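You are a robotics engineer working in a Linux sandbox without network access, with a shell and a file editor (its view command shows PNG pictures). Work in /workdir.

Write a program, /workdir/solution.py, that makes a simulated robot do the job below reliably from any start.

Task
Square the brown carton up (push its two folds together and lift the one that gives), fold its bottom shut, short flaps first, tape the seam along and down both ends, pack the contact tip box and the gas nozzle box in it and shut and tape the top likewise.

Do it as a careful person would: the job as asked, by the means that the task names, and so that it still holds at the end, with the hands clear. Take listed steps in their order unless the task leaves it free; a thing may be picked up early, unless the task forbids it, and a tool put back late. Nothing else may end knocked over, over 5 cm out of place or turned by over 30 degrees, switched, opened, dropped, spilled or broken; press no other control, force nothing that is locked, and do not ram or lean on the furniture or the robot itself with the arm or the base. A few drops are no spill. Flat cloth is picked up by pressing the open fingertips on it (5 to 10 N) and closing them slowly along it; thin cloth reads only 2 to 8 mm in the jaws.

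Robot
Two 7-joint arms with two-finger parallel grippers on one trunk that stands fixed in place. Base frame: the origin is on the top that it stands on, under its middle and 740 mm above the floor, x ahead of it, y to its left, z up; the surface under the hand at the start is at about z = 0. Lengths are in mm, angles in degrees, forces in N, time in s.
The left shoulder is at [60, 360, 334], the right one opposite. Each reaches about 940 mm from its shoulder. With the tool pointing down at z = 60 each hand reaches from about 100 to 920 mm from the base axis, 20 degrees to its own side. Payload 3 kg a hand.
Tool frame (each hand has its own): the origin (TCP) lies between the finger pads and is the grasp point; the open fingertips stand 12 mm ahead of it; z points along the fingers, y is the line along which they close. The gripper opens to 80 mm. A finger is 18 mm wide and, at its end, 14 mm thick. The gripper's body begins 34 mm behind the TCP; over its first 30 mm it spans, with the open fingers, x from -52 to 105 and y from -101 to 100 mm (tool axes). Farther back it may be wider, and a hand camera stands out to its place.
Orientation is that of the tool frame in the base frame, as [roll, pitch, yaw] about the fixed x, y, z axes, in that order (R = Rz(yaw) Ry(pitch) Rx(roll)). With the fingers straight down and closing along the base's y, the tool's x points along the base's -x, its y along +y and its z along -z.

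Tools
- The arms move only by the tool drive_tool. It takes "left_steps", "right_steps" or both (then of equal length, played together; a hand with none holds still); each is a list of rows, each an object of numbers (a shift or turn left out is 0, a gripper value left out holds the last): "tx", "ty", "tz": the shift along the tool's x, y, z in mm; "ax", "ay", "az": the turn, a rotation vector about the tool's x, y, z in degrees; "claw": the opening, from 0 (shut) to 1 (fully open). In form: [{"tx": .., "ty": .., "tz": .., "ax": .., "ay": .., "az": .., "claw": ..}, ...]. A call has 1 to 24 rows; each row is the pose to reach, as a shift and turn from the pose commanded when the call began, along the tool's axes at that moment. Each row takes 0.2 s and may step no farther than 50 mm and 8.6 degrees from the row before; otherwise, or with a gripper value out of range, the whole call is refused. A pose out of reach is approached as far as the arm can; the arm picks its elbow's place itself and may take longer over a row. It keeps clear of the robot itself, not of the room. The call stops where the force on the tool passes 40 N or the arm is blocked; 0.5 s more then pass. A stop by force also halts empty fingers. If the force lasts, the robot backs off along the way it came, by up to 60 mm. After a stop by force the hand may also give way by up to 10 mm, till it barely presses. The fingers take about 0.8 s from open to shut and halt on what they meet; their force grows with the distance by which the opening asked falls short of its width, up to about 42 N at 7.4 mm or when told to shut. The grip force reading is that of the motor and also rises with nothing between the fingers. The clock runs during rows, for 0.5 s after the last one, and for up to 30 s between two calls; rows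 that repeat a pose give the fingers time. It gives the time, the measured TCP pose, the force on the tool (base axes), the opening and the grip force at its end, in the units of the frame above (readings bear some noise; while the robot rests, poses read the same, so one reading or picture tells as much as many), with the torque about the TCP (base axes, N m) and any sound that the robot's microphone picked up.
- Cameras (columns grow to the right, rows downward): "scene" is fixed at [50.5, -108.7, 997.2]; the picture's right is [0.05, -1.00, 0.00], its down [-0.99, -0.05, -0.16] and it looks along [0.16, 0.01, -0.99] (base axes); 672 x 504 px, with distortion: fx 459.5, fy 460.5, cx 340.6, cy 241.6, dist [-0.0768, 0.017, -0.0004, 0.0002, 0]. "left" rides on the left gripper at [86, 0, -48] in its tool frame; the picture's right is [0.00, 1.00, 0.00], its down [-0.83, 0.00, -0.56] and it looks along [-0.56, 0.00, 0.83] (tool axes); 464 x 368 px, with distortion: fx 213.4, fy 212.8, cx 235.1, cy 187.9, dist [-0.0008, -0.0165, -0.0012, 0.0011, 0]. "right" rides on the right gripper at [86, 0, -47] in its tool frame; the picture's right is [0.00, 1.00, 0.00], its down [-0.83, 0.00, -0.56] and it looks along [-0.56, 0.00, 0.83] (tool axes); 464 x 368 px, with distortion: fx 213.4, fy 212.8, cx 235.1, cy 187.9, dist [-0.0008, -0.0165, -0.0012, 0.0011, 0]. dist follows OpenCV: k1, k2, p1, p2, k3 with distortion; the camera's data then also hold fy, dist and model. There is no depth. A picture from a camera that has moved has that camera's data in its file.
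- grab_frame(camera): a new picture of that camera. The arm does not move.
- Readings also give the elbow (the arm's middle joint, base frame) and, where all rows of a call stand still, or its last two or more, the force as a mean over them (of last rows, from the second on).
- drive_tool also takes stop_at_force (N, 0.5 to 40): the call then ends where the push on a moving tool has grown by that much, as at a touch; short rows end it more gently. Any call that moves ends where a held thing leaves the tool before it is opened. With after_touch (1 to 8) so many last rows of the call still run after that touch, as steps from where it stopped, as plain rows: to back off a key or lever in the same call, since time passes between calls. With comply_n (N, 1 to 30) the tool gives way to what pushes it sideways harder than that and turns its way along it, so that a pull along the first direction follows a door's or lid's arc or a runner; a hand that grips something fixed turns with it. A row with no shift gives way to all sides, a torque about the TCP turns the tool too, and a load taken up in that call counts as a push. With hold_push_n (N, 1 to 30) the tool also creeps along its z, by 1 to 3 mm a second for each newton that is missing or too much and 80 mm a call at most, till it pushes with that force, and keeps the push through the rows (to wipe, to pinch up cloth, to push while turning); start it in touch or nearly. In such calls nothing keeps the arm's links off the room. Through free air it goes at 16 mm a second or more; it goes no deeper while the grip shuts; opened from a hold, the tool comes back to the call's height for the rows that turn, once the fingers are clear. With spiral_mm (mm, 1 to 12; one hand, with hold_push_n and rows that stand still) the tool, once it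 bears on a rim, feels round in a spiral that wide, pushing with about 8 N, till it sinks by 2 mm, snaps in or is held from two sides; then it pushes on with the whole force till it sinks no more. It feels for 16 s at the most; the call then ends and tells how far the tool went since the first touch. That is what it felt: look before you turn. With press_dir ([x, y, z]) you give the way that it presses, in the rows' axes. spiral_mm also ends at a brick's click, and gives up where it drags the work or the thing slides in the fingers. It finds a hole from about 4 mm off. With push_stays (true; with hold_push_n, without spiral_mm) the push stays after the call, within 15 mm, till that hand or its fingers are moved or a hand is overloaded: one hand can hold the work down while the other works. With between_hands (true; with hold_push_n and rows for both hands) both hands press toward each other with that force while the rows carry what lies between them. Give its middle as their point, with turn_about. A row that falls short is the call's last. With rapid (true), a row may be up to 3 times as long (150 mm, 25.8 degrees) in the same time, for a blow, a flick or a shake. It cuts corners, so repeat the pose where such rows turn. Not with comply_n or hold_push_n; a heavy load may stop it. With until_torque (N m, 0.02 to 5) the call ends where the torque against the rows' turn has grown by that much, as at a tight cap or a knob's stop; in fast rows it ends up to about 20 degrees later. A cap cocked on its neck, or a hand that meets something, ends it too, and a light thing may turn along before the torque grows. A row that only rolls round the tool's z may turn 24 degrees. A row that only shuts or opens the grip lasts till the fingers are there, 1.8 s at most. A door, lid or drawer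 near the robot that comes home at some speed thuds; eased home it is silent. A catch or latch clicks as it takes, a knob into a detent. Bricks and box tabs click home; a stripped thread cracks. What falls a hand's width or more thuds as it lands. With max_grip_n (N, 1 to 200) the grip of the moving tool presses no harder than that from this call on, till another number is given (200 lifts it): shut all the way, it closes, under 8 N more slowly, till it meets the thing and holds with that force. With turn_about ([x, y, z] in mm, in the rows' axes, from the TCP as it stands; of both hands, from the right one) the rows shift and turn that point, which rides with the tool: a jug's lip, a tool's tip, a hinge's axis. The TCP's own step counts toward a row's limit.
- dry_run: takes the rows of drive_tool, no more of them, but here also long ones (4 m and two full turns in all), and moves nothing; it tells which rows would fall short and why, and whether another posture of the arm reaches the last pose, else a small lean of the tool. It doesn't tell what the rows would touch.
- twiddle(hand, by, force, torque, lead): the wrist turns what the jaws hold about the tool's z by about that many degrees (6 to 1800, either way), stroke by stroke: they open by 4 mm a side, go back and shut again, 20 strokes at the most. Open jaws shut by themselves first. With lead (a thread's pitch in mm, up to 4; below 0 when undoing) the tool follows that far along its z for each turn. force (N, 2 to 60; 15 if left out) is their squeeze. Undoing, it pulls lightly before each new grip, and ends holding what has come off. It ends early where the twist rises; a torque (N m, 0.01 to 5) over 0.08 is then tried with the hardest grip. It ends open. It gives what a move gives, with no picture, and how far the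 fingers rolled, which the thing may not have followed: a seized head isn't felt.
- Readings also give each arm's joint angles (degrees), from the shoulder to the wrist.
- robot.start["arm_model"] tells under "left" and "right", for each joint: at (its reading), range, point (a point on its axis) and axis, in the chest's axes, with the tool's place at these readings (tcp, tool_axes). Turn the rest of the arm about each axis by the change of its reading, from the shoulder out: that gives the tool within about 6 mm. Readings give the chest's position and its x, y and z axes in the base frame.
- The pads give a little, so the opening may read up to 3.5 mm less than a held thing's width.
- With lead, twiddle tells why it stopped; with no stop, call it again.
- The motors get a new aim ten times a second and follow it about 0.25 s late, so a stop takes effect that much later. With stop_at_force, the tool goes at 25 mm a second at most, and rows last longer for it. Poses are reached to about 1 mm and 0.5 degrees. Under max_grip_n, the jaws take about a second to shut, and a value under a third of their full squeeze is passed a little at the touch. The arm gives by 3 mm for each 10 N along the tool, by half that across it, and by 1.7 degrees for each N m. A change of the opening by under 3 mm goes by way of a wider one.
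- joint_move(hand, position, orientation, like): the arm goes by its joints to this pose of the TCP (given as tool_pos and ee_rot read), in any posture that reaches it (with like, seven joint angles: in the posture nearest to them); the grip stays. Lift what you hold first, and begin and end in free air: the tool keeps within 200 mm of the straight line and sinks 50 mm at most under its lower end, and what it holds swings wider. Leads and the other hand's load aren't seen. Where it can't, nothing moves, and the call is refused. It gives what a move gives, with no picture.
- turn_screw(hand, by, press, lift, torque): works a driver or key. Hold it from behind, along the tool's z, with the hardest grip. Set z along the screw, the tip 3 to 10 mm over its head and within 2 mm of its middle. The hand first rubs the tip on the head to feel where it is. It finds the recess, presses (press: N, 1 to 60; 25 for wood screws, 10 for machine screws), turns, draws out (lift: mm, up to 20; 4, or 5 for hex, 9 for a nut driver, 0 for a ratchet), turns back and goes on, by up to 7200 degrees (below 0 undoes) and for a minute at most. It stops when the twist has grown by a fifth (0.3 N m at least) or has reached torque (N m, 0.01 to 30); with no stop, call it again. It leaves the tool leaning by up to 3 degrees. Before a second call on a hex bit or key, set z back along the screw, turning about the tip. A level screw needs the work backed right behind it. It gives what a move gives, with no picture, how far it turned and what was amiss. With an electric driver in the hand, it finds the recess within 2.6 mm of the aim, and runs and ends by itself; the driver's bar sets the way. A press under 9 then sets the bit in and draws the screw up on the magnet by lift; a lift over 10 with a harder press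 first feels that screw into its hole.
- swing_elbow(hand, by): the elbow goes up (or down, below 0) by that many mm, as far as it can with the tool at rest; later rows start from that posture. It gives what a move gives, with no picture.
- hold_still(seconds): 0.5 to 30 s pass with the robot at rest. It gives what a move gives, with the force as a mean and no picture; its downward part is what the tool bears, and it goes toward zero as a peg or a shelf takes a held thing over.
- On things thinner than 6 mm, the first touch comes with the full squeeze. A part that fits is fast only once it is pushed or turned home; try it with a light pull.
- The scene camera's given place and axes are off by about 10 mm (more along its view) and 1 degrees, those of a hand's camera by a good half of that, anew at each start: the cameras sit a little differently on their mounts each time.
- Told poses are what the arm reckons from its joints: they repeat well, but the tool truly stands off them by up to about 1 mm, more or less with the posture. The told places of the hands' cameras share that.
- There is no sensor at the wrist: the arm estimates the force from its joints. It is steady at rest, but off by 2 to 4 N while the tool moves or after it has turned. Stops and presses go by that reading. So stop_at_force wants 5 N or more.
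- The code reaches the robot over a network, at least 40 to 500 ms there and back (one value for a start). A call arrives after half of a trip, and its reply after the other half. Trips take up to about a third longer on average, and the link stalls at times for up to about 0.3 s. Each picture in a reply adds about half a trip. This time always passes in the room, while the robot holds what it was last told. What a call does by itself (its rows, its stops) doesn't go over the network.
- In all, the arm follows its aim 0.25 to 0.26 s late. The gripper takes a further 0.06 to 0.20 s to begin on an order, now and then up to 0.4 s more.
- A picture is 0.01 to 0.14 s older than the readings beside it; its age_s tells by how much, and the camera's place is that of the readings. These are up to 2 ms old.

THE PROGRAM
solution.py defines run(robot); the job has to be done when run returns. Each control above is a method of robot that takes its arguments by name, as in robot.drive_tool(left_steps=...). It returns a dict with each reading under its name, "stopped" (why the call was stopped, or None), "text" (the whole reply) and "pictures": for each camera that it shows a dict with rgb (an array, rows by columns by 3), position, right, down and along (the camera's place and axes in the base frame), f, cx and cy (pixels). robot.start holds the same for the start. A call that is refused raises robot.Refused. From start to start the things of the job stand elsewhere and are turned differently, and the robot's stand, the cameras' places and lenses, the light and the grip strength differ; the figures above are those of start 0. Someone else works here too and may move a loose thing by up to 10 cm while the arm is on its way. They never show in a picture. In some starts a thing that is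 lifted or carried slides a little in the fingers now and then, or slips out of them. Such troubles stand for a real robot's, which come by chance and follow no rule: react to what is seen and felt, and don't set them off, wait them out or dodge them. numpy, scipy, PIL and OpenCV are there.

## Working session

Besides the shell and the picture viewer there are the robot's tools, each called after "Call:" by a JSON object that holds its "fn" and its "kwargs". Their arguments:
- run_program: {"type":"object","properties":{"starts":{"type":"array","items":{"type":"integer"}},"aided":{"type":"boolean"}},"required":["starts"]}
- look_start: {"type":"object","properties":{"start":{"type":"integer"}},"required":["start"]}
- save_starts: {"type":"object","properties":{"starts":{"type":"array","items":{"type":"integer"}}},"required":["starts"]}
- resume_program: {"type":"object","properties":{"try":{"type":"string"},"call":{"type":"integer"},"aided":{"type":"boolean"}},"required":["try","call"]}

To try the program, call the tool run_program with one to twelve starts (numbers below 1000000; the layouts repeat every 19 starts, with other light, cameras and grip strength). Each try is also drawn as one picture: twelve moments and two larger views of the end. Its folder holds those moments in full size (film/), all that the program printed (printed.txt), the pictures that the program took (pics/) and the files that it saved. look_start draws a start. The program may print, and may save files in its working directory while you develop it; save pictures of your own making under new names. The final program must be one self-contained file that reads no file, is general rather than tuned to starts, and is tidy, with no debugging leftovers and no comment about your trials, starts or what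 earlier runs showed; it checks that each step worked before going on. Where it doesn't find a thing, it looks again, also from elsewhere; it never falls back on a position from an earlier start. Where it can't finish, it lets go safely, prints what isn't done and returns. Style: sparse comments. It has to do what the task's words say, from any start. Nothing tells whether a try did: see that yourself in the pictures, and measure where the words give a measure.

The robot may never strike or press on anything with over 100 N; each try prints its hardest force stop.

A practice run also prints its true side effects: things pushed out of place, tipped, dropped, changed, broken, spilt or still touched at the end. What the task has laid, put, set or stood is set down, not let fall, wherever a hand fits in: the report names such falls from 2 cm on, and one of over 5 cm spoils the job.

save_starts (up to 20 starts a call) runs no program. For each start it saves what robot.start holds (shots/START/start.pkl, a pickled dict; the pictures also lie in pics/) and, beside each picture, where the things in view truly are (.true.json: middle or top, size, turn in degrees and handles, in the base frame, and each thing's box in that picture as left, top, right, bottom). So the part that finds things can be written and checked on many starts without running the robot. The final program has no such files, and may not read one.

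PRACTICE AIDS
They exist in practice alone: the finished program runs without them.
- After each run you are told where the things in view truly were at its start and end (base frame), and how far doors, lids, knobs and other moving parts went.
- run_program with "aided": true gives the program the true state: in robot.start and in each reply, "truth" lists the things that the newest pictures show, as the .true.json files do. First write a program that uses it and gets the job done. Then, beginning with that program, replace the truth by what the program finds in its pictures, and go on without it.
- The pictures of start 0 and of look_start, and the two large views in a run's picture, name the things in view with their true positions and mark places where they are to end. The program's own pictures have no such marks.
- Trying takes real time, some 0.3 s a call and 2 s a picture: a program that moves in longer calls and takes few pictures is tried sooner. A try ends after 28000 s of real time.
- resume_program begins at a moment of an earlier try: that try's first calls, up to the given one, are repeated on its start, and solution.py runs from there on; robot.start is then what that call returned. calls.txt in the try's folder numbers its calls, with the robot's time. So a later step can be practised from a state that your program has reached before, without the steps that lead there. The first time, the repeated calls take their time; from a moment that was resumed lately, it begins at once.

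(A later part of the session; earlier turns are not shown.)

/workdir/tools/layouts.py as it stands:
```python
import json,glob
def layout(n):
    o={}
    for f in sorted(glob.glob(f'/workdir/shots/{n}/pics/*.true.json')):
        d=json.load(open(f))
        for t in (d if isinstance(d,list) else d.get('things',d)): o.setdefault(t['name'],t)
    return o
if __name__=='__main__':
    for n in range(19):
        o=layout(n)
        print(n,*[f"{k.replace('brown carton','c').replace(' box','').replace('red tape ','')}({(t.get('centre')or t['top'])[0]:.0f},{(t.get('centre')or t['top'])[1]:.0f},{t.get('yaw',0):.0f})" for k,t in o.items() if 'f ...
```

```bash
cd /workdir; cat src/d_eyes.py; cat tools/dev.py
```

```text
# ---------------------------------------------------------------- finding things

CARTON, GUN = 'brown carton', 'red tape gun'
BOXES = ('contact tip box', 'gas nozzle box')
SIZE = {BOXES[0]: (70, 45, 28), BOXES[1]: (90, 35, 35), GUN: (307, 125, 58), CARTON: (340, 233, 13)}
GUN_PARTS = [(38, 10, 106, 106, 56), (-88, -18, 130, 24, 44), (115, -35, 80, 56, 54)]
ROLLER = (141, -50, 29)
RIM = {'bottom up': 162, 'upright': 94}
SHAPES = {BOXES[0]: [Prism('blue box', rectangle(70, 45), 0, 28, 4)], BOXES[1]: [Prism('yellow box', rectangle(90, 35), 0, 35, 4)],
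          GUN: [Prism('roll', disc(54.5, 38, 10), 5, 54.4, 3), Prism('red', disc(36.4, 38, 10), 53.5, 56.4, 3),
                Prism('red', rectangle(127.5, 22, -90.7, -17.2), 14, 43, 5)]}
PAD = [(9, 44, 7.6), (9, 47, -7), (0, 37.7, 5)]
LOOKOUTS = [[(380, 230, 430, -10, 20), (400, 250, 430, -10, 10)], [(460, 470, 400, 190, 5), (430, 450, 420, 180, 5)],
            [(400, 200, 400, 215, 0), (430, 220, 420, 200, 0)]]


def outline(name):
    return np.array([(x, y, 0) for x in (-1, -.5, 0, .5, 1) for y in (-1, 0, 1)]) * SIZE[name] / 2


def shear(axis, by):
    T = np.eye(4)
    T[0, axis] = np.radians(by)
    return tr(-74 * T[0, 2]) @ T


class Eyes(Arms):
    def __init__(self, robot):
        super().__init__(robot)
        self.at, self.stance, self.flaps, self.bottom, self.skew = {}, 'flat', np.zeros(4), 0, 0
        self.work, self.views, self.edge = place(300, 110, 90), [], 750
        self.mounts = np.zeros((len(CAMERAS), 6))
        self.knowledge = np.diag(1 / np.square([6, 6, 10, .7, .7, .7] + [3.5, 3.5, 7, .45, .45, .45] * 2))

    def note(self, name, pose):
        size = SIZE[name]
        if name == CARTON and self.stance != 'flat':
            size = (208, 233, 148) if self.stance == 'lying' else (208, 148, RIM[self.stance] + 71 * cos(self.flaps.min()))
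        self.at[name] = pose
        parts = GUN_PARTS if name == GUN else [(0, 0, *size)]
        self.things[name] = [(pose @ tr(x, y, size[2] / 2), np.array(size) / 2) for x, y, *size in parts]

    def obstacles(self, but):
        """Points on the bench that belong to something else."""
        ring = np.c_[disc(1, n=18), np.zeros(18)]
        points = [ring * 52] + [shoulder(a) * [1, 1, 0] + ring * 85 for a in ARMS] + [self.clutter]
        return np.vstack(points + [carry(self.at[n], outline(n)) for n in self.things if n != but])

    def on_bench(self, p, margin):
        return p[0] < self.edge - margin

    def body(self):
        """Spheres that cover the robot as it stands."""
        found = [np.c_[np.linspace(a, b, n), np.full(n, r)] for (a, b, r), n in zip(POSTS, (2, 4, 30, 2, 2))]
        for arm in ARMS:
            half = self.width(arm) / 2
            fingers = [(7, 0, s * (half + y), z, r) for s in (1, -1) for y, z, r in ((7, 3, 13), (11, -11, 14), (17, -26, 16))]
            found.append(np.column_stack(balls(arm, self.joints(arm), table=np.vstack([BALLS[:-2], STUMP, fingers]))))
        found = np.vstack(found)
        return found[:, :3], found[:, 3]

    def look(self, *cameras):
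        self.views = []
        for camera in cameras:
            picture = self.robot.grab_frame(camera=camera)['pictures'][camera]
            self.views.append(View(camera, picture, self.mounts[CAMERAS.index(camera)], *self.body()))
        return self.views

    def sight_pads(self, arm, views):
        """Corrects a hand camera's mount by where its pictures show the tips and sides of the open finger pads."""
        views, k = [v for v in views if v.camera == arm], CAMERAS.index(arm)
        light = np.log(np.max([(v.rgb[..., 1] + 8) / np.median(v.rgb[..., 1] + 8) for v in views], 0))
        soft, view, seen = cv2.GaussianBlur(light, (0, 0), 7), views[-1], []
        marks = carry(self.pose(arm), [np.array(PAD) * (1, s, 1) for s in (1, -1)])
        for (u, v), s in zip(view.project(marks)[0].mean(1).astype(int), (1, -1)):
            v, u = np.add(np.unravel_index(soft[v - 30:v + 50, u - 45:u + 45].argmin(), (80, 90)), (v - 30, u - 45))
            blobs = cv2.connectedComponents(cv2.morphologyEx(np.uint8(light < soft[v, u] + .38), cv2.MORPH_OPEN, np.ones((4, 4), np.uint8)))[1]
            rows, columns = np.nonzero(blobs == blobs[v, u])
            if not 900 < len(rows) < 3400:
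                return
            seen += [np.percentile(rows, 2), *np.percentile(columns, (50 + 49 * s, 50 - 49 * s))]
        def miss(change):
            mount = self.mounts[k] + change[6 * k:6 * k + 6]
            return view.pixels(carry(inv(view.told @ tr(mount[:3]) @ rot(mount[3:])), marks))[:, (0, 1, 2), (1, 0, 0)].ravel() - seen
        root = np.linalg.cholesky(self.knowledge).T
        found = least_squares(lambda c: np.r_[2 * np.arcsinh(miss(c) / 2.5), root @ c], np.zeros(len(root)), max_nfev=30)
        self.debug = miss(found.x)
        self.mounts += found.x.reshape(-1, 6)
        self.knowledge = found.jac.T @ found.jac

    def shape(self, name):
        """A thing's parts; of a carton with bent flaps only the walls count, and the room above them is left open."""
        if name != CARTON:
            return SHAPES[name]
        if self.stance == 'flat':
            return [Prism('flat', rectangle(336, 233), 1, 12)]
        if self.stance == 'lying':
            return [Prism('card', rectangle(208, 233), 0, 148)]
        plan, rim = rectangle(208, 148), RIM[self.stance]
        if self.flaps.max() == 0:
            return [Prism('card', plan, 0, rim + 70)]
        return [Prism('card', plan, 0, rim - 4), Prism('card', plan, rim - 4, rim + 80, 1e3)]

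    def rough(self, name, chart, near):
        """Where a thing stands on the chart, to a few millimetres."""
        parts = [p for p in self.shape(name) if len(p.points)]
        terms = [(chart.evidence(p.kind, p.low, p.high), p.plan, .5) for p in parts]
        bonus = 0 if near is None else -np.linalg.norm(chart.cells - near[:2, 3], axis=2) / 2000
        if name in BOXES:
            for kind, blur, enough in ((parts[0].kind[:-4], 5, .1), ('ground', 14, .35)):
                share = cv2.GaussianBlur(chart.evidence(kind, 15, 15, -1), (0, 0), blur) / 2 + .5
                bonus = bonus + ramp(share, 0, enough) - 1
        yaws = range(0, 360, 6) if name == GUN else range(0, 180, 6 if name in BOXES else 3)
        if name == CARTON and self.stance != 'flat':
            yaws = heading(near) + np.arange(-45, 46, 3)
        return chart.match(terms, yaws, bonus)

    def refine(self, name, views, pose, learn):
        """Fits a thing to the pictures: its pose, its skew, and how well it fits."""
        boxy = name == CARTON and self.stance != 'flat'
        frame = lambda x: pose @ place(*x[:3]) @ shear(1 + (self.stance == 'lying'), x[3])
        x, share, count, change, knowledge = fit(views, self.shape(name), frame, (40, 40, 20, 6 if boxy else .01), self.knowledge)
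        if learn and share > .6 and count > 60:
            self.mounts += change.reshape(-1, 6)
            self.knowledge = knowledge
        return pose @ place(*x[:3]), x[3], share * min(1, count / 20)

    def slot_side(self, views, pose):
        """The flat carton's frame, turned so that the slots in its upper layer lie toward -x."""
        dark = np.zeros(2)
        points = np.array([[(s * 30 + x, y, 12) for x in np.arange(-16, 17, 2.)] for s in (-1, 1) for y in (-104, -88, -72, -56, 56, 72, 88, 104)])
        for view in views:
            u, _, seen = view.project(carry(pose, points))
            level = np.log(sample(view.rgb, u).sum(2) + 10)
            whole = seen.all(1) & (sample(view.kinds['flat'], u).mean(1) > .6)
            dark += ((np.median(level, 1) - level[:, 4:-4].min(1)) * whole).reshape(2, -1).sum(1)
        return pose @ rz(180 * (dark[1] > dark[0]))

    def find(self, name, views, chart=None):
        """Notes where these pictures show a thing; False if they do not."""
        near = self.at.get(name)
        if chart is None:
            reach = 130 + max(SIZE[name]) / 2
            chart = Chart(views, near[:2, 3] - reach, near[:2, 3] + reach)
        pose, score = self.rough(name, chart, near)
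        found = [self.refine(name, views, T, False) for T in (pose, near) if T is not None]
        pose, _, share = max(found, key=lambda f: f[2] + .1 * (near is not None and all(np.less(gap(near, f[0]), (10, 5)))))
        self.debug = score, share
        if share < .5:
            return False
        if name == CARTON:
            pose, self.skew, _ = self.refine(name, views, pose, True)
        if near is not None and name != GUN and gap(near, pose)[1] > 90:
            pose = pose @ rz(180)
        if name == CARTON and self.stance == 'flat' and near is None:
            pose = self.slot_side(views, pose)
        self.note(name, pose)
        return True

    def spot(self, name, *cameras):
        return self.find(name, self.look(*cameras))

    def flap_angles(self):
        """For each flap, the least angle at which no picture shows the background through it."""
        angles = np.zeros(4)
        spots = np.stack(np.meshgrid(np.linspace(-1, 1, 13), (45, 55, 65), np.arange(0, 66, 5)), -1).reshape(-1, 14, 3)
        across, inward, up = spots[..., 0], spots[..., 1] * sin(spots[..., 2]), spots[..., 1] * cos(spots[..., 2])
        for k, (turn, out, half, foot) in enumerate(((0, 100, 62, -4), (180, 100, 62, -4), (90, 70, 94, 0), (-90, 70, 94, 0))):
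            T = self.at[CARTON] @ shear(1, self.skew) @ rz(turn) @ tr(0, 0, RIM[self.stance] + foot)
            through = 0
            for view in self.views:
                u, _, seen = view.project(carry(T, np.dstack([out - inward, across * half, up])))
                card = cv2.morphologyEx(view.kinds['card'], cv2.MORPH_CLOSE, np.ones((9, 9), np.uint8))
                through = np.maximum(through, (seen & (sample(cv2.dilate(card, np.ones((4, 4), np.uint8)), u) < .3)).sum(0))
            angles[k] = 5 * np.r_[through < 3, True].argmax()
        return angles

    def tape_runs(self, stance):
        """How far the tape runs unbroken from the middle of the seam toward and down each end."""
        s, y = np.meshgrid(np.arange(-170, 171, 2.), (-52, -9, 9, 52))
        wall = np.abs(s) > 104
        points, normals = np.dstack([s.clip(-104, 104), y, 3 + wall * (104 - np.abs(s))]), np.dstack([np.sign(s) * wall, 0 * s, ~wall])
        F, taped = self.at[CARTON] @ tr(0, 0, RIM[stance]), np.abs(np.abs(s[1:3]) - 104) < 7
        for view in self.views:
            u, far, seen = view.project(carry(F, points))
            seen &= ((carry(inv(F), view.pose()[:3, 3]) - points) * normals).sum(2) > .15 * far
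            warmth = sample(view.kinds['warmth'], u)
            if seen[::3].any():
                taped |= seen[1:3] & (warmth[1:3] > np.median(warmth[::3][seen[::3]]) + 9)
        taped = taped.all(0)
        return np.array([2 * np.cumprod(taped[85::way]).sum() - 104 for way in (1, -1)])

    def in_carton(self, name, views):
        """Whether these pictures show a box's colour on the carton's floor."""
        floor = np.stack(np.meshgrid(np.arange(-90, 91, 3.), np.arange(-60, 61, 3.), 25), -1).reshape(41, -1, 3)
        count = 0
        for view in views:
            u, _, seen = view.project(carry(self.at[CARTON], floor))
            count = max(count, (seen & (sample(view.kinds[SHAPES[name][0].kind[:-4]], u) > .6)).sum())
        self.debug = count
        return count > 12

    def spot_hold(self, arm, name, hold):
        """The hold as it is now, from how the hand's camera sees the tape roll; None if it does not."""
        if name != GUN:
            return hold
        views, found = self.look(arm), []
        for x, z, droop, loose in [(0, 0, 0, .01)] + [(x, z, d, 5) for x in (0, 14, -12) for z in (0, -12) for d in (0, 12, -10)]:
            slip = lambda v: about(hold, tr(x + v[0], v[3], z + v[1]) @ ry(droop + v[2]))
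            values, share = fit(views, SHAPES[GUN][:1], lambda v: self.pose(arm) @ inv(hold) @ slip(v), (20, loose, 20, 1), None,
                                (40, 25, 15, 9, 6, 4, 4))[:2]
            found.append((share - loose / 50, inv(slip(values * (1, 1, 1, 0))) @ hold))
            if found[-1][0] > .65:
                break
        share, now = max(found, key=lambda f: f[0])
        moved = np.abs(carry(hold @ inv(now), ROLLER) - ROLLER)
        self.debug = share
        return None if share < .45 else hold if moved[0] < 3 and moved[2] < 7 else now

    def lookout(self, k):
        for arm in ARMS:
            side = SIDE[arm]
            self.perform(lambda x, y, z, yaw, tilt: [{arm: down([x, y * side, z], yaw * side, tilt), 'claw': 80}], LOOKOUTS[k], 6)
        return self.look(*CAMERAS)

    def chart_bench(self, chart):
        """Notes the bench's edges, the walls behind them, the leaflet's stand and what else lies about."""
        free = chart.evidence('bench', 0, 0)
        xs, ys = chart.cells[:, 0, 0], chart.cells[0, :, 1]
        deep = xs[(free[:, np.abs(ys) < 600] > .5).mean(1) > .2]
        self.edge = deep.max()
        wide = ys[(free[(xs > 0) & (xs < self.edge)] > 0).mean(0) > .25]
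        self.bounds = np.array([[-350 if deep.min() > -150 else -280, wide.min()], [self.edge if self.edge > 600 else 800, wide.max()]])
        beyond = self.edge + 420 if self.edge < 600 else -550
        for y in self.bounds[:, 1]:
            if abs(y) < 830:
                self.room[f'wall fittings {y}'] = (tr(beyond, y, 300), np.array([300, 150, 400]))
        if deep.min() < -150:
            self.room['back of the bench'] = (tr(-305, 0, 130), np.array([200, 900, 130]))
        if self.edge > 600:
            terms = [(chart.evidence('paper', 0, 0), rectangle(130, 420, -29), .8),
                     (chart.evidence('paper', 200, 200) / 3, rectangle(40, 420, 52), 0),
                     (chart.evidence('card', 100, 100, -1) + 1, rectangle(130, 380, -20), 0)]
            vacant = to_box(np.dstack([chart.cells, 0 * free]), self.at[CARTON], np.array(SIZE[CARTON]) / 2) > 100
            stand, score = chart.match(terms, range(-32, 33, 3), vacant * (xs[:, None] > 150) - 1.)
            if score > .25:
                self.room['leaflet'] = (stand @ tr(0, 0, 128) @ ry(36), np.array([8, 215, 160]))
        clear = sum(seen * sample(v.kinds['bench'], u) for v in chart.views for u, _, seen in [v.project(chart.layer(0))]) > .7
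        taken = cv2.morphologyEx(np.uint8(~clear), cv2.MORPH_OPEN, np.ones((4, 4), np.uint8)) > 0
        points = np.c_[chart.cells[::3, ::3][taken[::3, ::3]], np.zeros(taken[::3, ::3].sum())]
        keep = (points[:, 0] > 0) & (points[:, 0] < self.edge - 20) & (np.abs(points[:, 1]) < 650)
        keep &= np.min([np.linalg.norm(points[:, :2] - (x, y), axis=1) - r for x, y, r in ((0, 0, 80), (40, 360, 120), (40, -360, 120))], 0) > 0
        for name in self.things:
            keep &= to_box(points, self.at[name], np.array(SIZE[name]) / 2) > 25
        self.clutter = points[keep]

    def survey(self):
        """Looks the bench over from high up and notes all that is on it."""
< truncated lines 259-307 >
...s._exit(3)
    t=threading.Timer(sec,bite);t.daemon=True;t.start()
def log(s,arms,tag=''):
    r=s.now
    for a in arms:
        print(f"{r['time']:.0f} {tag}{a[0]} p{np.round(r[a+'_tool_pos']).astype(int)} lag{s.lag(a)} {gap(s.pose(a),s.aim[a])[1]:.1f}d F{np.round(s.force(a)).astype(int)} w{s.width(a):.0f} q{np.round(s.joints(a)).astype(int)}",(r['stopped'] or '')[:95],*[f'{k}:{v}' for k,v in r.items() if not k.startswith(('left','right','chest','time','text','stop','truth','pictures'))])
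def patch():
    d0=Arms.drive;s0=Arms.swing;c0=Arms.select
    def drive(s,*a,**k):
        ok=d0(s,*a,**k);log(s,[x for x in ARMS if x in k],'' if ok else 'FAIL ');return ok
    def swing(s,arm,A,B):
        n=s.now;ok=s0(s,arm,A,B)
        if not ok:log(s,[arm],f'swing want{B.round()} ')
        return ok
    def select(s,write,v,*a):
        t=time.time();r=c0(s,write,v,*a);P=r[2]
        if write.__name__ not in('view_script','<lambda>'):print(' >',write.__name__,[x for x in r[0] or() if not isinstance(x,(np.ndarray,list))],'%.0f'%r[1],*([] if P is None else [f"{a[0]}{p[0].round().astype(int)} m{leeway(p).min():.0f} c{s.clearance(a,p,True,len(P)==1).min():.0f}" for a,p in P.items()]),'%.1fs'%(time.time()-t))
        return r
    Arms.drive,Arms.swing,Arms.select=drive,swing,select
class Truth:
    def __init__(s,robot):s.robot=robot;s.t={}
    def __call__(s,*cams,show=True):
        new={}
        for c in cams or('scene',):
            r=s.robot.grab_frame(camera=c)
            new.update({t['name'].replace('brown carton','c').replace(' flap','').replace('bottom','bot'):t for t in r.get('truth',[])})
        s.t=new
        if show:
            o=[f"{n[2:]}={t['now']:.0f}" for n,t in sorted(new.items()) if 'now' in t and(abs(t['now'])>.6) and n not in('c back wall','c right wall')]
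            K=s.K()
            if K is not None:o.append(f"K{K[:3,3].round()} x{K[:3,0].round(2).tolist()} y{K[:3,1].round(2).tolist()}")
            o+=[str(t) for n,t in new.items() if 'tape' in n and 'gun' not in n]
            print('   T:','; '.join(o))
        return new
    def K(s):
        """square carton's frame (centre of the walls) from the parts in view"""
        M={'c':(0,0,-72),'c back wall':(0,0,72),'c left wall':(-102,0,0),'c right wall':(102,0,0)};A=[];B=[]
        for n,p in M.items():
            if n in s.t:A.append(p);B.append(s.t[n]['centre'])
        for w,p in(('front',(0,45.5,-72)),('back',(0,45.5,72)),('left',(-102,41.5,0)),('right',(102,41.5,0))):
            for e,k in(('top',1),('bot',-1)):
                if f'c {w} {e}' in s.t:A.append(np.array(p)*[1,k,1]);B.append(s.t[f'c {w} {e}']['pivot'])
        if len(A)<3:return None
        A=np.array(A,float);B=np.array(B,float);R=Rotation.align_vectors(B-B.mean(0),A-A.mean(0))[0].as_matrix()
        T=np.eye(4);T[:3,:3]=R;T[:3,3]=B.mean(0)-R@A.mean(0);return T
class Fake:
    """kinematic stand-in for the robot"""
    class Refused(Exception):pass
    def __init__(s,n=7):
        s.start=pickle.load(open(f'/workdir/shots/{n}/start.pkl','rb'));s.q={a:np.array(s.start[a+'_joint angles'],float) for a in ARMS};s.t=0;s.w={a:80 for a in ARMS}
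        s.T={a:frames(a,s.q[a])[7] for a in ARMS};s.start={**s.start,**s.out()}
    def out(s):
        r={'time':s.t,'stopped':None}
        for a in ARMS:
            T=frames(a,s.q[a])[7];r.update({a+'_tool_pos':T[:3,3],a+'_ee_rot':Rotation.from_matrix(T[:3,:3]).as_euler('xyz',degrees=True),a+'_joint angles':s.q[a],a+'_ft_force':[0,0,0],a+'_grip_width':s.w[a]})
        return r
    def joint_move(s,hand,position,orientation,like):
        s.t+=1.2+np.abs(s.q[hand]-like).max()/45;s.q[hand]=np.array(like);s.T[hand]=frames(hand,s.q[hand])[7];return s.out()
    def drive_tool(s,**k):
        for a in ARMS:
            rows=k.get(a+'_steps')
            if rows:
                path=[s.T[a]@tr(d['tx'],d['ty'],d['tz'])@rot([d['ax'],d['ay'],d['az']]) for d in rows];P=track(a,s.q[a],path)[0]
                if leeway(P).min()<1:print('!!! LIMIT',a,P[leeway(P).argmin()].round())
                s.q[a]=P[-1];s.T[a]=path[-1];n=len(rows)
                if 'claw' in rows[-1]:s.w[a]=rows[-1]['claw']*80
        s.t+=.7+.2*n;return s.out()
    def grab_frame(s,camera):return {}
    def hold_still(s,seconds):return s.out()
def hand_parts(w):
    P={'body':(tr(0,0,-46),[22,101,12]),'body2':(tr(0,0,-82),[30,101,26]),'block':(tr(-40,0,-61),[12,17,19]),'cam':(tr(92,0,-60)@ry(-34),[12,12,12]),
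       'stalk':(tr(57,0,-80)@ry(-25),[32,5,5]),'bump':(tr(-55,0,-126),[30,25,16])}
    for k in range(4):P[f'wrist{k}']=(tr(0,0,-135)@rz(22.5*k),[44,9,25]);P[f'link{k}']=(tr(0,0,-225)@rz(22.5*k),[51,10,65])
    for s in(1,-1):P[f'pad{s}']=(tr(0,s*(w/2+7),2),[9,7,10]);P[f'fin{s}']=(tr(0,s*(w/2+15),-21),[10,11,13])
    return P
def _pts(T,h):
    g=np.stack(np.meshgrid(*[np.linspace(-x,x,int(x/3)+2) for x in h]),-1).reshape(-1,3);return carry(T,g[(np.abs(g)>=np.array(h)-1e-6).any(1)])
def nearest(A,B,n=2):
    o=[]
    for a,(Ta,ha) in A.items():
        p=None
        for b,(Tb,hb) in B.items():
            if np.linalg.norm(Ta[:3,3]-Tb[:3,3])>np.linalg.norm(ha)+np.linalg.norm(hb)+40:continue
            if p is None:p=_pts(Ta,ha)
            o.append((round(float(to_box(p,Tb,np.array(hb)).min())),a,b))
    return sorted(o)[:n]
def hand_at(T,w,skip=()):return {k:(T@A,h) for k,(A,h) in hand_parts(w).items() if not k.startswith(skip)}
def carton_parts(F,short=(0,0),long=(0,0),foot=0):
    """F at long pivots; flaps: +x,-x / +y,-y"""
    P={}
    for k,s in enumerate((1,-1)):
        P[f'swall{s}']=(F@tr(102*s,0,-47.5),[2,72,43.5]);P[f'lwall{s}']=(F@tr(0,72*s,-45.5),[102,2,45.5])
        P[f'sflap{s}']=(F@tr(102*s,0,-4)@ry(-s*short[k])@tr(0,0,35.5),[2,67,35.5]);P[f'lflap{s}']=(F@tr(0,72*s,0)@rx(s*long[k])@tr(0,0,35.5),[100,2,35.5])
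    return P

class Spy:
    def __init__(s,r):s.r=r;s.start=r.start;s.Refused=r.Refused
    def __getattr__(s,n):
        f=getattr(s.r,n)
        def g(**k):
            try:return f(**k)
            except s.Refused as e:print('REFUSED',n,k.get('hand'),np.round(k.get('like',0)),e);raise
        return g
def true_hold(j,t,arm,hold):
    d=t(arm,show=False).get('red tape gun')
    if d is None:print('no gun');return hold
    G=j.pose(arm)@inv(hold);c,h=carry(inv(G),[d['centre'],d['handles'][0]]);v=c-h
    D=tr(c[0],0,c[2])@ry(-np.degrees(np.arctan2(v[2],v[0])));print('  gun slip',c,'%.0f deg'%np.degrees(np.arctan2(v[2],v[0])),h)
    return inv(D)@hold

sys.path.insert(0,'/workdir/tools')
from layouts import layout
GUNS={1:(110,537,165),9:(246,475,180),10:(246,475,180),14:(246,475,180)}
EDGE={1:355,4:355,7:440}
def flat_from(t):
    d=t['brown carton inside'];return place(*d['top'][:2],d['yaw'])@tr(70,39)
def prior(j,n):
    """room and first places from the saved truth"""
    o=layout(n%19)
    for b in BOXES:j.note(b,place(*o[b]['centre'][:2],o[b]['yaw']))
    j.note(CARTON,flat_from(o))
    j.note(GUN,place(*o[GUN]['centre'][:2],o[GUN]['yaw']) if GUN in o else place(*GUNS[n%19]))
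    j.clutter=np.zeros((0,3));j.edge=EDGE.get(n%19,430)
    if n%19 in(0,2,6,8,16):
        L=place(*o['leaflet']['centre'][:2],o['leaflet']['yaw']+90)
        j.room['leaflet']=(L@tr(0,0,128)@ry(36.2),np.array([5,210,160]));j.edge=750
        j.clutter=carry(L,[(x,y,0) for x in(-94,0) for y in range(-210,211,30)]);j.bounds=np.array([[-350,-735],[750,800.]])
    else:
        j.bounds=np.array([[-280,-800],[800,700.]]);j.room['back']=(tr(-305,0,130),np.array([200,900,130]))
    j.work=place(min(300,j.edge-82),110,90)
class Blind(Job):
    """believes its own notes: for the kinematic stand-in"""
    def survey(s):prior(s,s.n)
    def spot(s,name,*c):s.note(name,s.at[name]);return True
    def search(s,name,*a):pass
    def look(s,*c):return []
    def find(s,name,*c):s.note(name,s.at[name]);return True
    def flap_angles(s):return np.full(4,50)
    def tape_runs(s,st):return np.array([40,40])*(1 if st==s.stance else -1)
    def in_carton(s,*a):return True
    def spot_hold(s,arm,name,hold):return hold
    def holding(s,arm):return True
    def settle(s,arm,d):return lambda:True
    def feel(s,*a):return lambda:True
class Aided(Job):
    """perceives through the truth, and keeps the pictures"""
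    count=0
    def survey(s):prior(s,s.n)
    def shoot(s,what,cams,**more):
        pics,t={},{}
        for c in cams:
            r=s.robot.grab_frame(camera=c);pics[c]=r['pictures'][c];t.update({x['name']:x for x in r.get('truth',[])})
        s.count+=1
        pickle.dump(dict(what=what,pics=pics,truth=t,now={k:v for k,v in s.now.items() if k not in('pictures','truth')},at=dict(s.at),stance=s.stance,flaps=s.flaps.copy(),bottom=s.bottom,hold=dict(s.hold),held=dict(s.held),**more),open(f'look{s.count:03d}.pkl','wb'))
        return t
    def spot(s,name,*cams):
        t=s.shoot(name,cams);p=true_pose(t,name,s)
        if p is None:print('   unseen',name);s.note(name,s.at[name]);return True
        s.note(name,p);print('   see',name,s.stance if name==CARTON else'',p[:2,3],'%.1f'%heading(p),s.flaps if name==CARTON else'',*[f"{k[13:]}={v['now']:.0f}" for k,v in t.items() if 'right wall' in k or 'left wall' in k])
        return True
    def search(s,name):s.spot(name,'scene',*ARMS)
    def spot_hold(s,arm,name,hold):
        d=s.shoot('hold',[arm]+(['scene'] if name==GUN else []),arm=arm).get(name)
        if d is None:print('   unseen',name);return hold
        G=s.pose(arm)@inv(hold)
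        if name!=GUN:print('   slip',carry(inv(G),d['centre'])-[0,0,SIZE[name][2]/2]);return hold
        c,h=carry(inv(G),[d['centre'],d['handles'][0]]);v=c-h;a=np.degrees(np.arctan2(v[2],v[0]));print('   gun slip',c-[0,0,29],'%.0f deg'%a)
        return inv(tr(c[0],0,c[2])@ry(-a)@tr(0,0,-29))@hold if abs(c[0])+abs(c[2]-29)+abs(a)>3 else hold
def true_pose(t,name,s):
    if name!=CARTON:return place(*t[name]['centre'][:2],t[name]['yaw']) if name in t else None
    if s.stance=='flat':return flat_from(t) if 'brown carton inside' in t else None
    T=Truth(None);T.t={k.replace('brown carton','c').replace(' flap','').replace('bottom','bot'):v for k,v in t.items()};K=T.K()
    if K is None:return None
    F=place(K[0,3],K[1,3],90+wrap(heading(K)-90,180))
    for k,v in t.items():
        if 'flap' in k and s.stance in RIM:
            p=carry(inv(F),v['pivot'])
            if p[2]>RIM[s.stance]-15:s.flaps[(0 if p[0]>0 else 1) if abs(p[0])>50 else(2 if p[1]>0 else 3)]=v['now']
    return F
def trial(robot,n,first=0,last=99,setup=None,limit=3000):
    if n is None:n=int(os.getcwd().split('start')[-1])
    if not isinstance(robot,Fake):sys.stdout=open('log.txt','w',buffering=1)
    guard(limit);patch();j=(Blind if isinstance(robot,Fake) else Aided)(Spy(robot));j.n=n
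    if first:prior(j,n);j.plan_work()
    if setup:setup(j)
    for name,step in j.steps()[first:last]:
        print('=====',name,'%.0f'%j.now['time'],time.strftime('%X'),flush=True)
        try:step()
        except Exception as e:
            import traceback;traceback.print_exc(file=sys.stdout);print('FAILED',name,repr(e),file=sys.__stdout__);break
    return j

def why(j,arm,P):
    """which ball and row has the least clearance"""
    c=j.clearance(arm,P,True,False);i=c.argmin();C,R=balls(arm,P[i],j.load[arm]);o=[]
    for n,b in list(j.room.items())+[(n,b) for n,bs in j.things.items() for b in bs]:
        d=to_box(C,*b)-R
        if n in j.things:d=d[:HAND]
        o.append((round(d.min()),n,int(d.argmin())))
    o.append((round(apart(C[9:],R[9:],*balls(arm,P[i],table=STUMP))-18),'stump',0))
    o.append((round((C[:HAND,2]-R[:HAND]).min()),'table',0))
    return f'{arm} row {i}/{len(P)} c{c.min():.0f} leeway {leeway(P).min():.0f} {sorted(o)[:2]}'

class Watched(Job):
    """own eyes; logs how they differ from the truth, keeps the pictures"""
    count=0;truth={}
    def look(s,*cams):
        r0=s.robot;pics,t={},{}
        class R:
            def grab_frame(_,camera):
                r=r0.grab_frame(camera=camera);pics[camera]=r['pictures'][camera];t.update({x['name']:x for x in r.get('truth',[])});return r
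        s.robot=R()
        try:v=Job.look(s,*cams)
        finally:s.robot=r0
        s.count+=1;s.truth=t if s.at else {**s.truth,**t}
        pickle.dump(dict(what=sys._getframe(1).f_code.co_name,pics=pics,truth=t,now={k:v for k,v in s.now.items() if k not in('pictures','truth')},at=dict(s.at),stance=s.stance,flaps=s.flaps.copy(),bottom=s.bottom,hold=dict(s.hold),held=dict(s.held),mounts=s.mounts.copy(),knowledge=s.knowledge),open(f'look{s.count:03d}.pkl','wb'))
        return v
    def find(s,name,views,*a):
        ok=Job.find(s,name,views,*a);f=s.flaps.copy();p=true_pose(s.truth,name,s);s.tf=s.flaps.round();s.flaps[:]=f;T=s.at.get(name)
        print(f'   see#{s.count}',name[:7],s.stance if name==CARTON else'',''.join(v.camera[0] for v in views),'%.2f %.2f'%s.debug,f'{T[:2,3]} {heading(T):.1f}' if ok else'LOST','' if p is None or T is None else f'err {T[:2,3]-p[:2,3]} {wrap(heading(T)-heading(p),180):.1f}',
              *([s.tf,'skew %.0f'%s.skew]+[f"{v['now']:.0f}" for k,v in s.truth.items() if 'right wall' in k] if name==CARTON else[]))
        return ok
    def survey(s):Job.survey(s);print('   edge',s.edge,s.bounds.ravel(),{k:v[0][:2,3].round() for k,v in s.room.items()},s.mounts.ravel())
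    def flap_angles(s):a=Job.flap_angles(s);print('   flaps',a);return a
    def tape_runs(s,st):a=Job.tape_runs(s,st);print('   TAPE',st,a);return a
    def in_carton(s,*a):r=Job.in_carton(s,*a);print('   in carton',s.debug);return r
    def feel(s,*a):
        c=Job.feel(s,*a)
        def check():r=c();print('   trim',s.trim);return r
        return check
    def spot_hold(s,arm,name,hold):
        H=Job.spot_hold(s,arm,name,hold)
        if name==GUN:
            d=s.truth.get(name);o=''
            if d:
                c,h=carry(hold@inv(s.pose(arm)),[d['centre'],d['handles'][0]]);v=c-h;o=f'true {c-[0,0,29]} {-np.degrees(np.arctan2(v[2],v[0])):.0f}'
            D=None if H is None else hold@inv(H)
            print(f'   hold#{s.count} {s.debug:.2f}','LOST' if H is None else f'{carry(D,(0,0,29))-(0,0,29)} {turn_of(D)[1]:.0f}',o)
        return H
    def steps(s):
        def wrap_(name,step):
            def go():print('=====',name,'%.0f'%s.now['time'],time.strftime('%X'),flush=True);step()
            return name,go
        return [wrap_(*x) for x in Job.steps(s)[:s.last]]
    def attempt(s,*a):
        t=Job.attempt(s,*a)
        if t:
            import traceback;print('TROUBLE',t,[f'{f.name}' for f in traceback.extract_tb(t.__traceback__)][1:]);print('TROUBLE',t,file=sys.__stdout__)
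        return t
def watched(robot,last=99,limit=3600):
    sys.stdout=open('log.txt','w',buffering=1);guard(limit);patch();j=Watched(Spy(robot));j.last=last
    try:j.do_all()
    except Exception as e:
        import traceback;traceback.print_exc(file=sys.stdout);print('CRASH',repr(e),file=sys.__stdout__)
    print('cpu %.0f MB %d'%(time.process_time(),__import__('resource').getrusage(0).ru_maxrss//1000))
```

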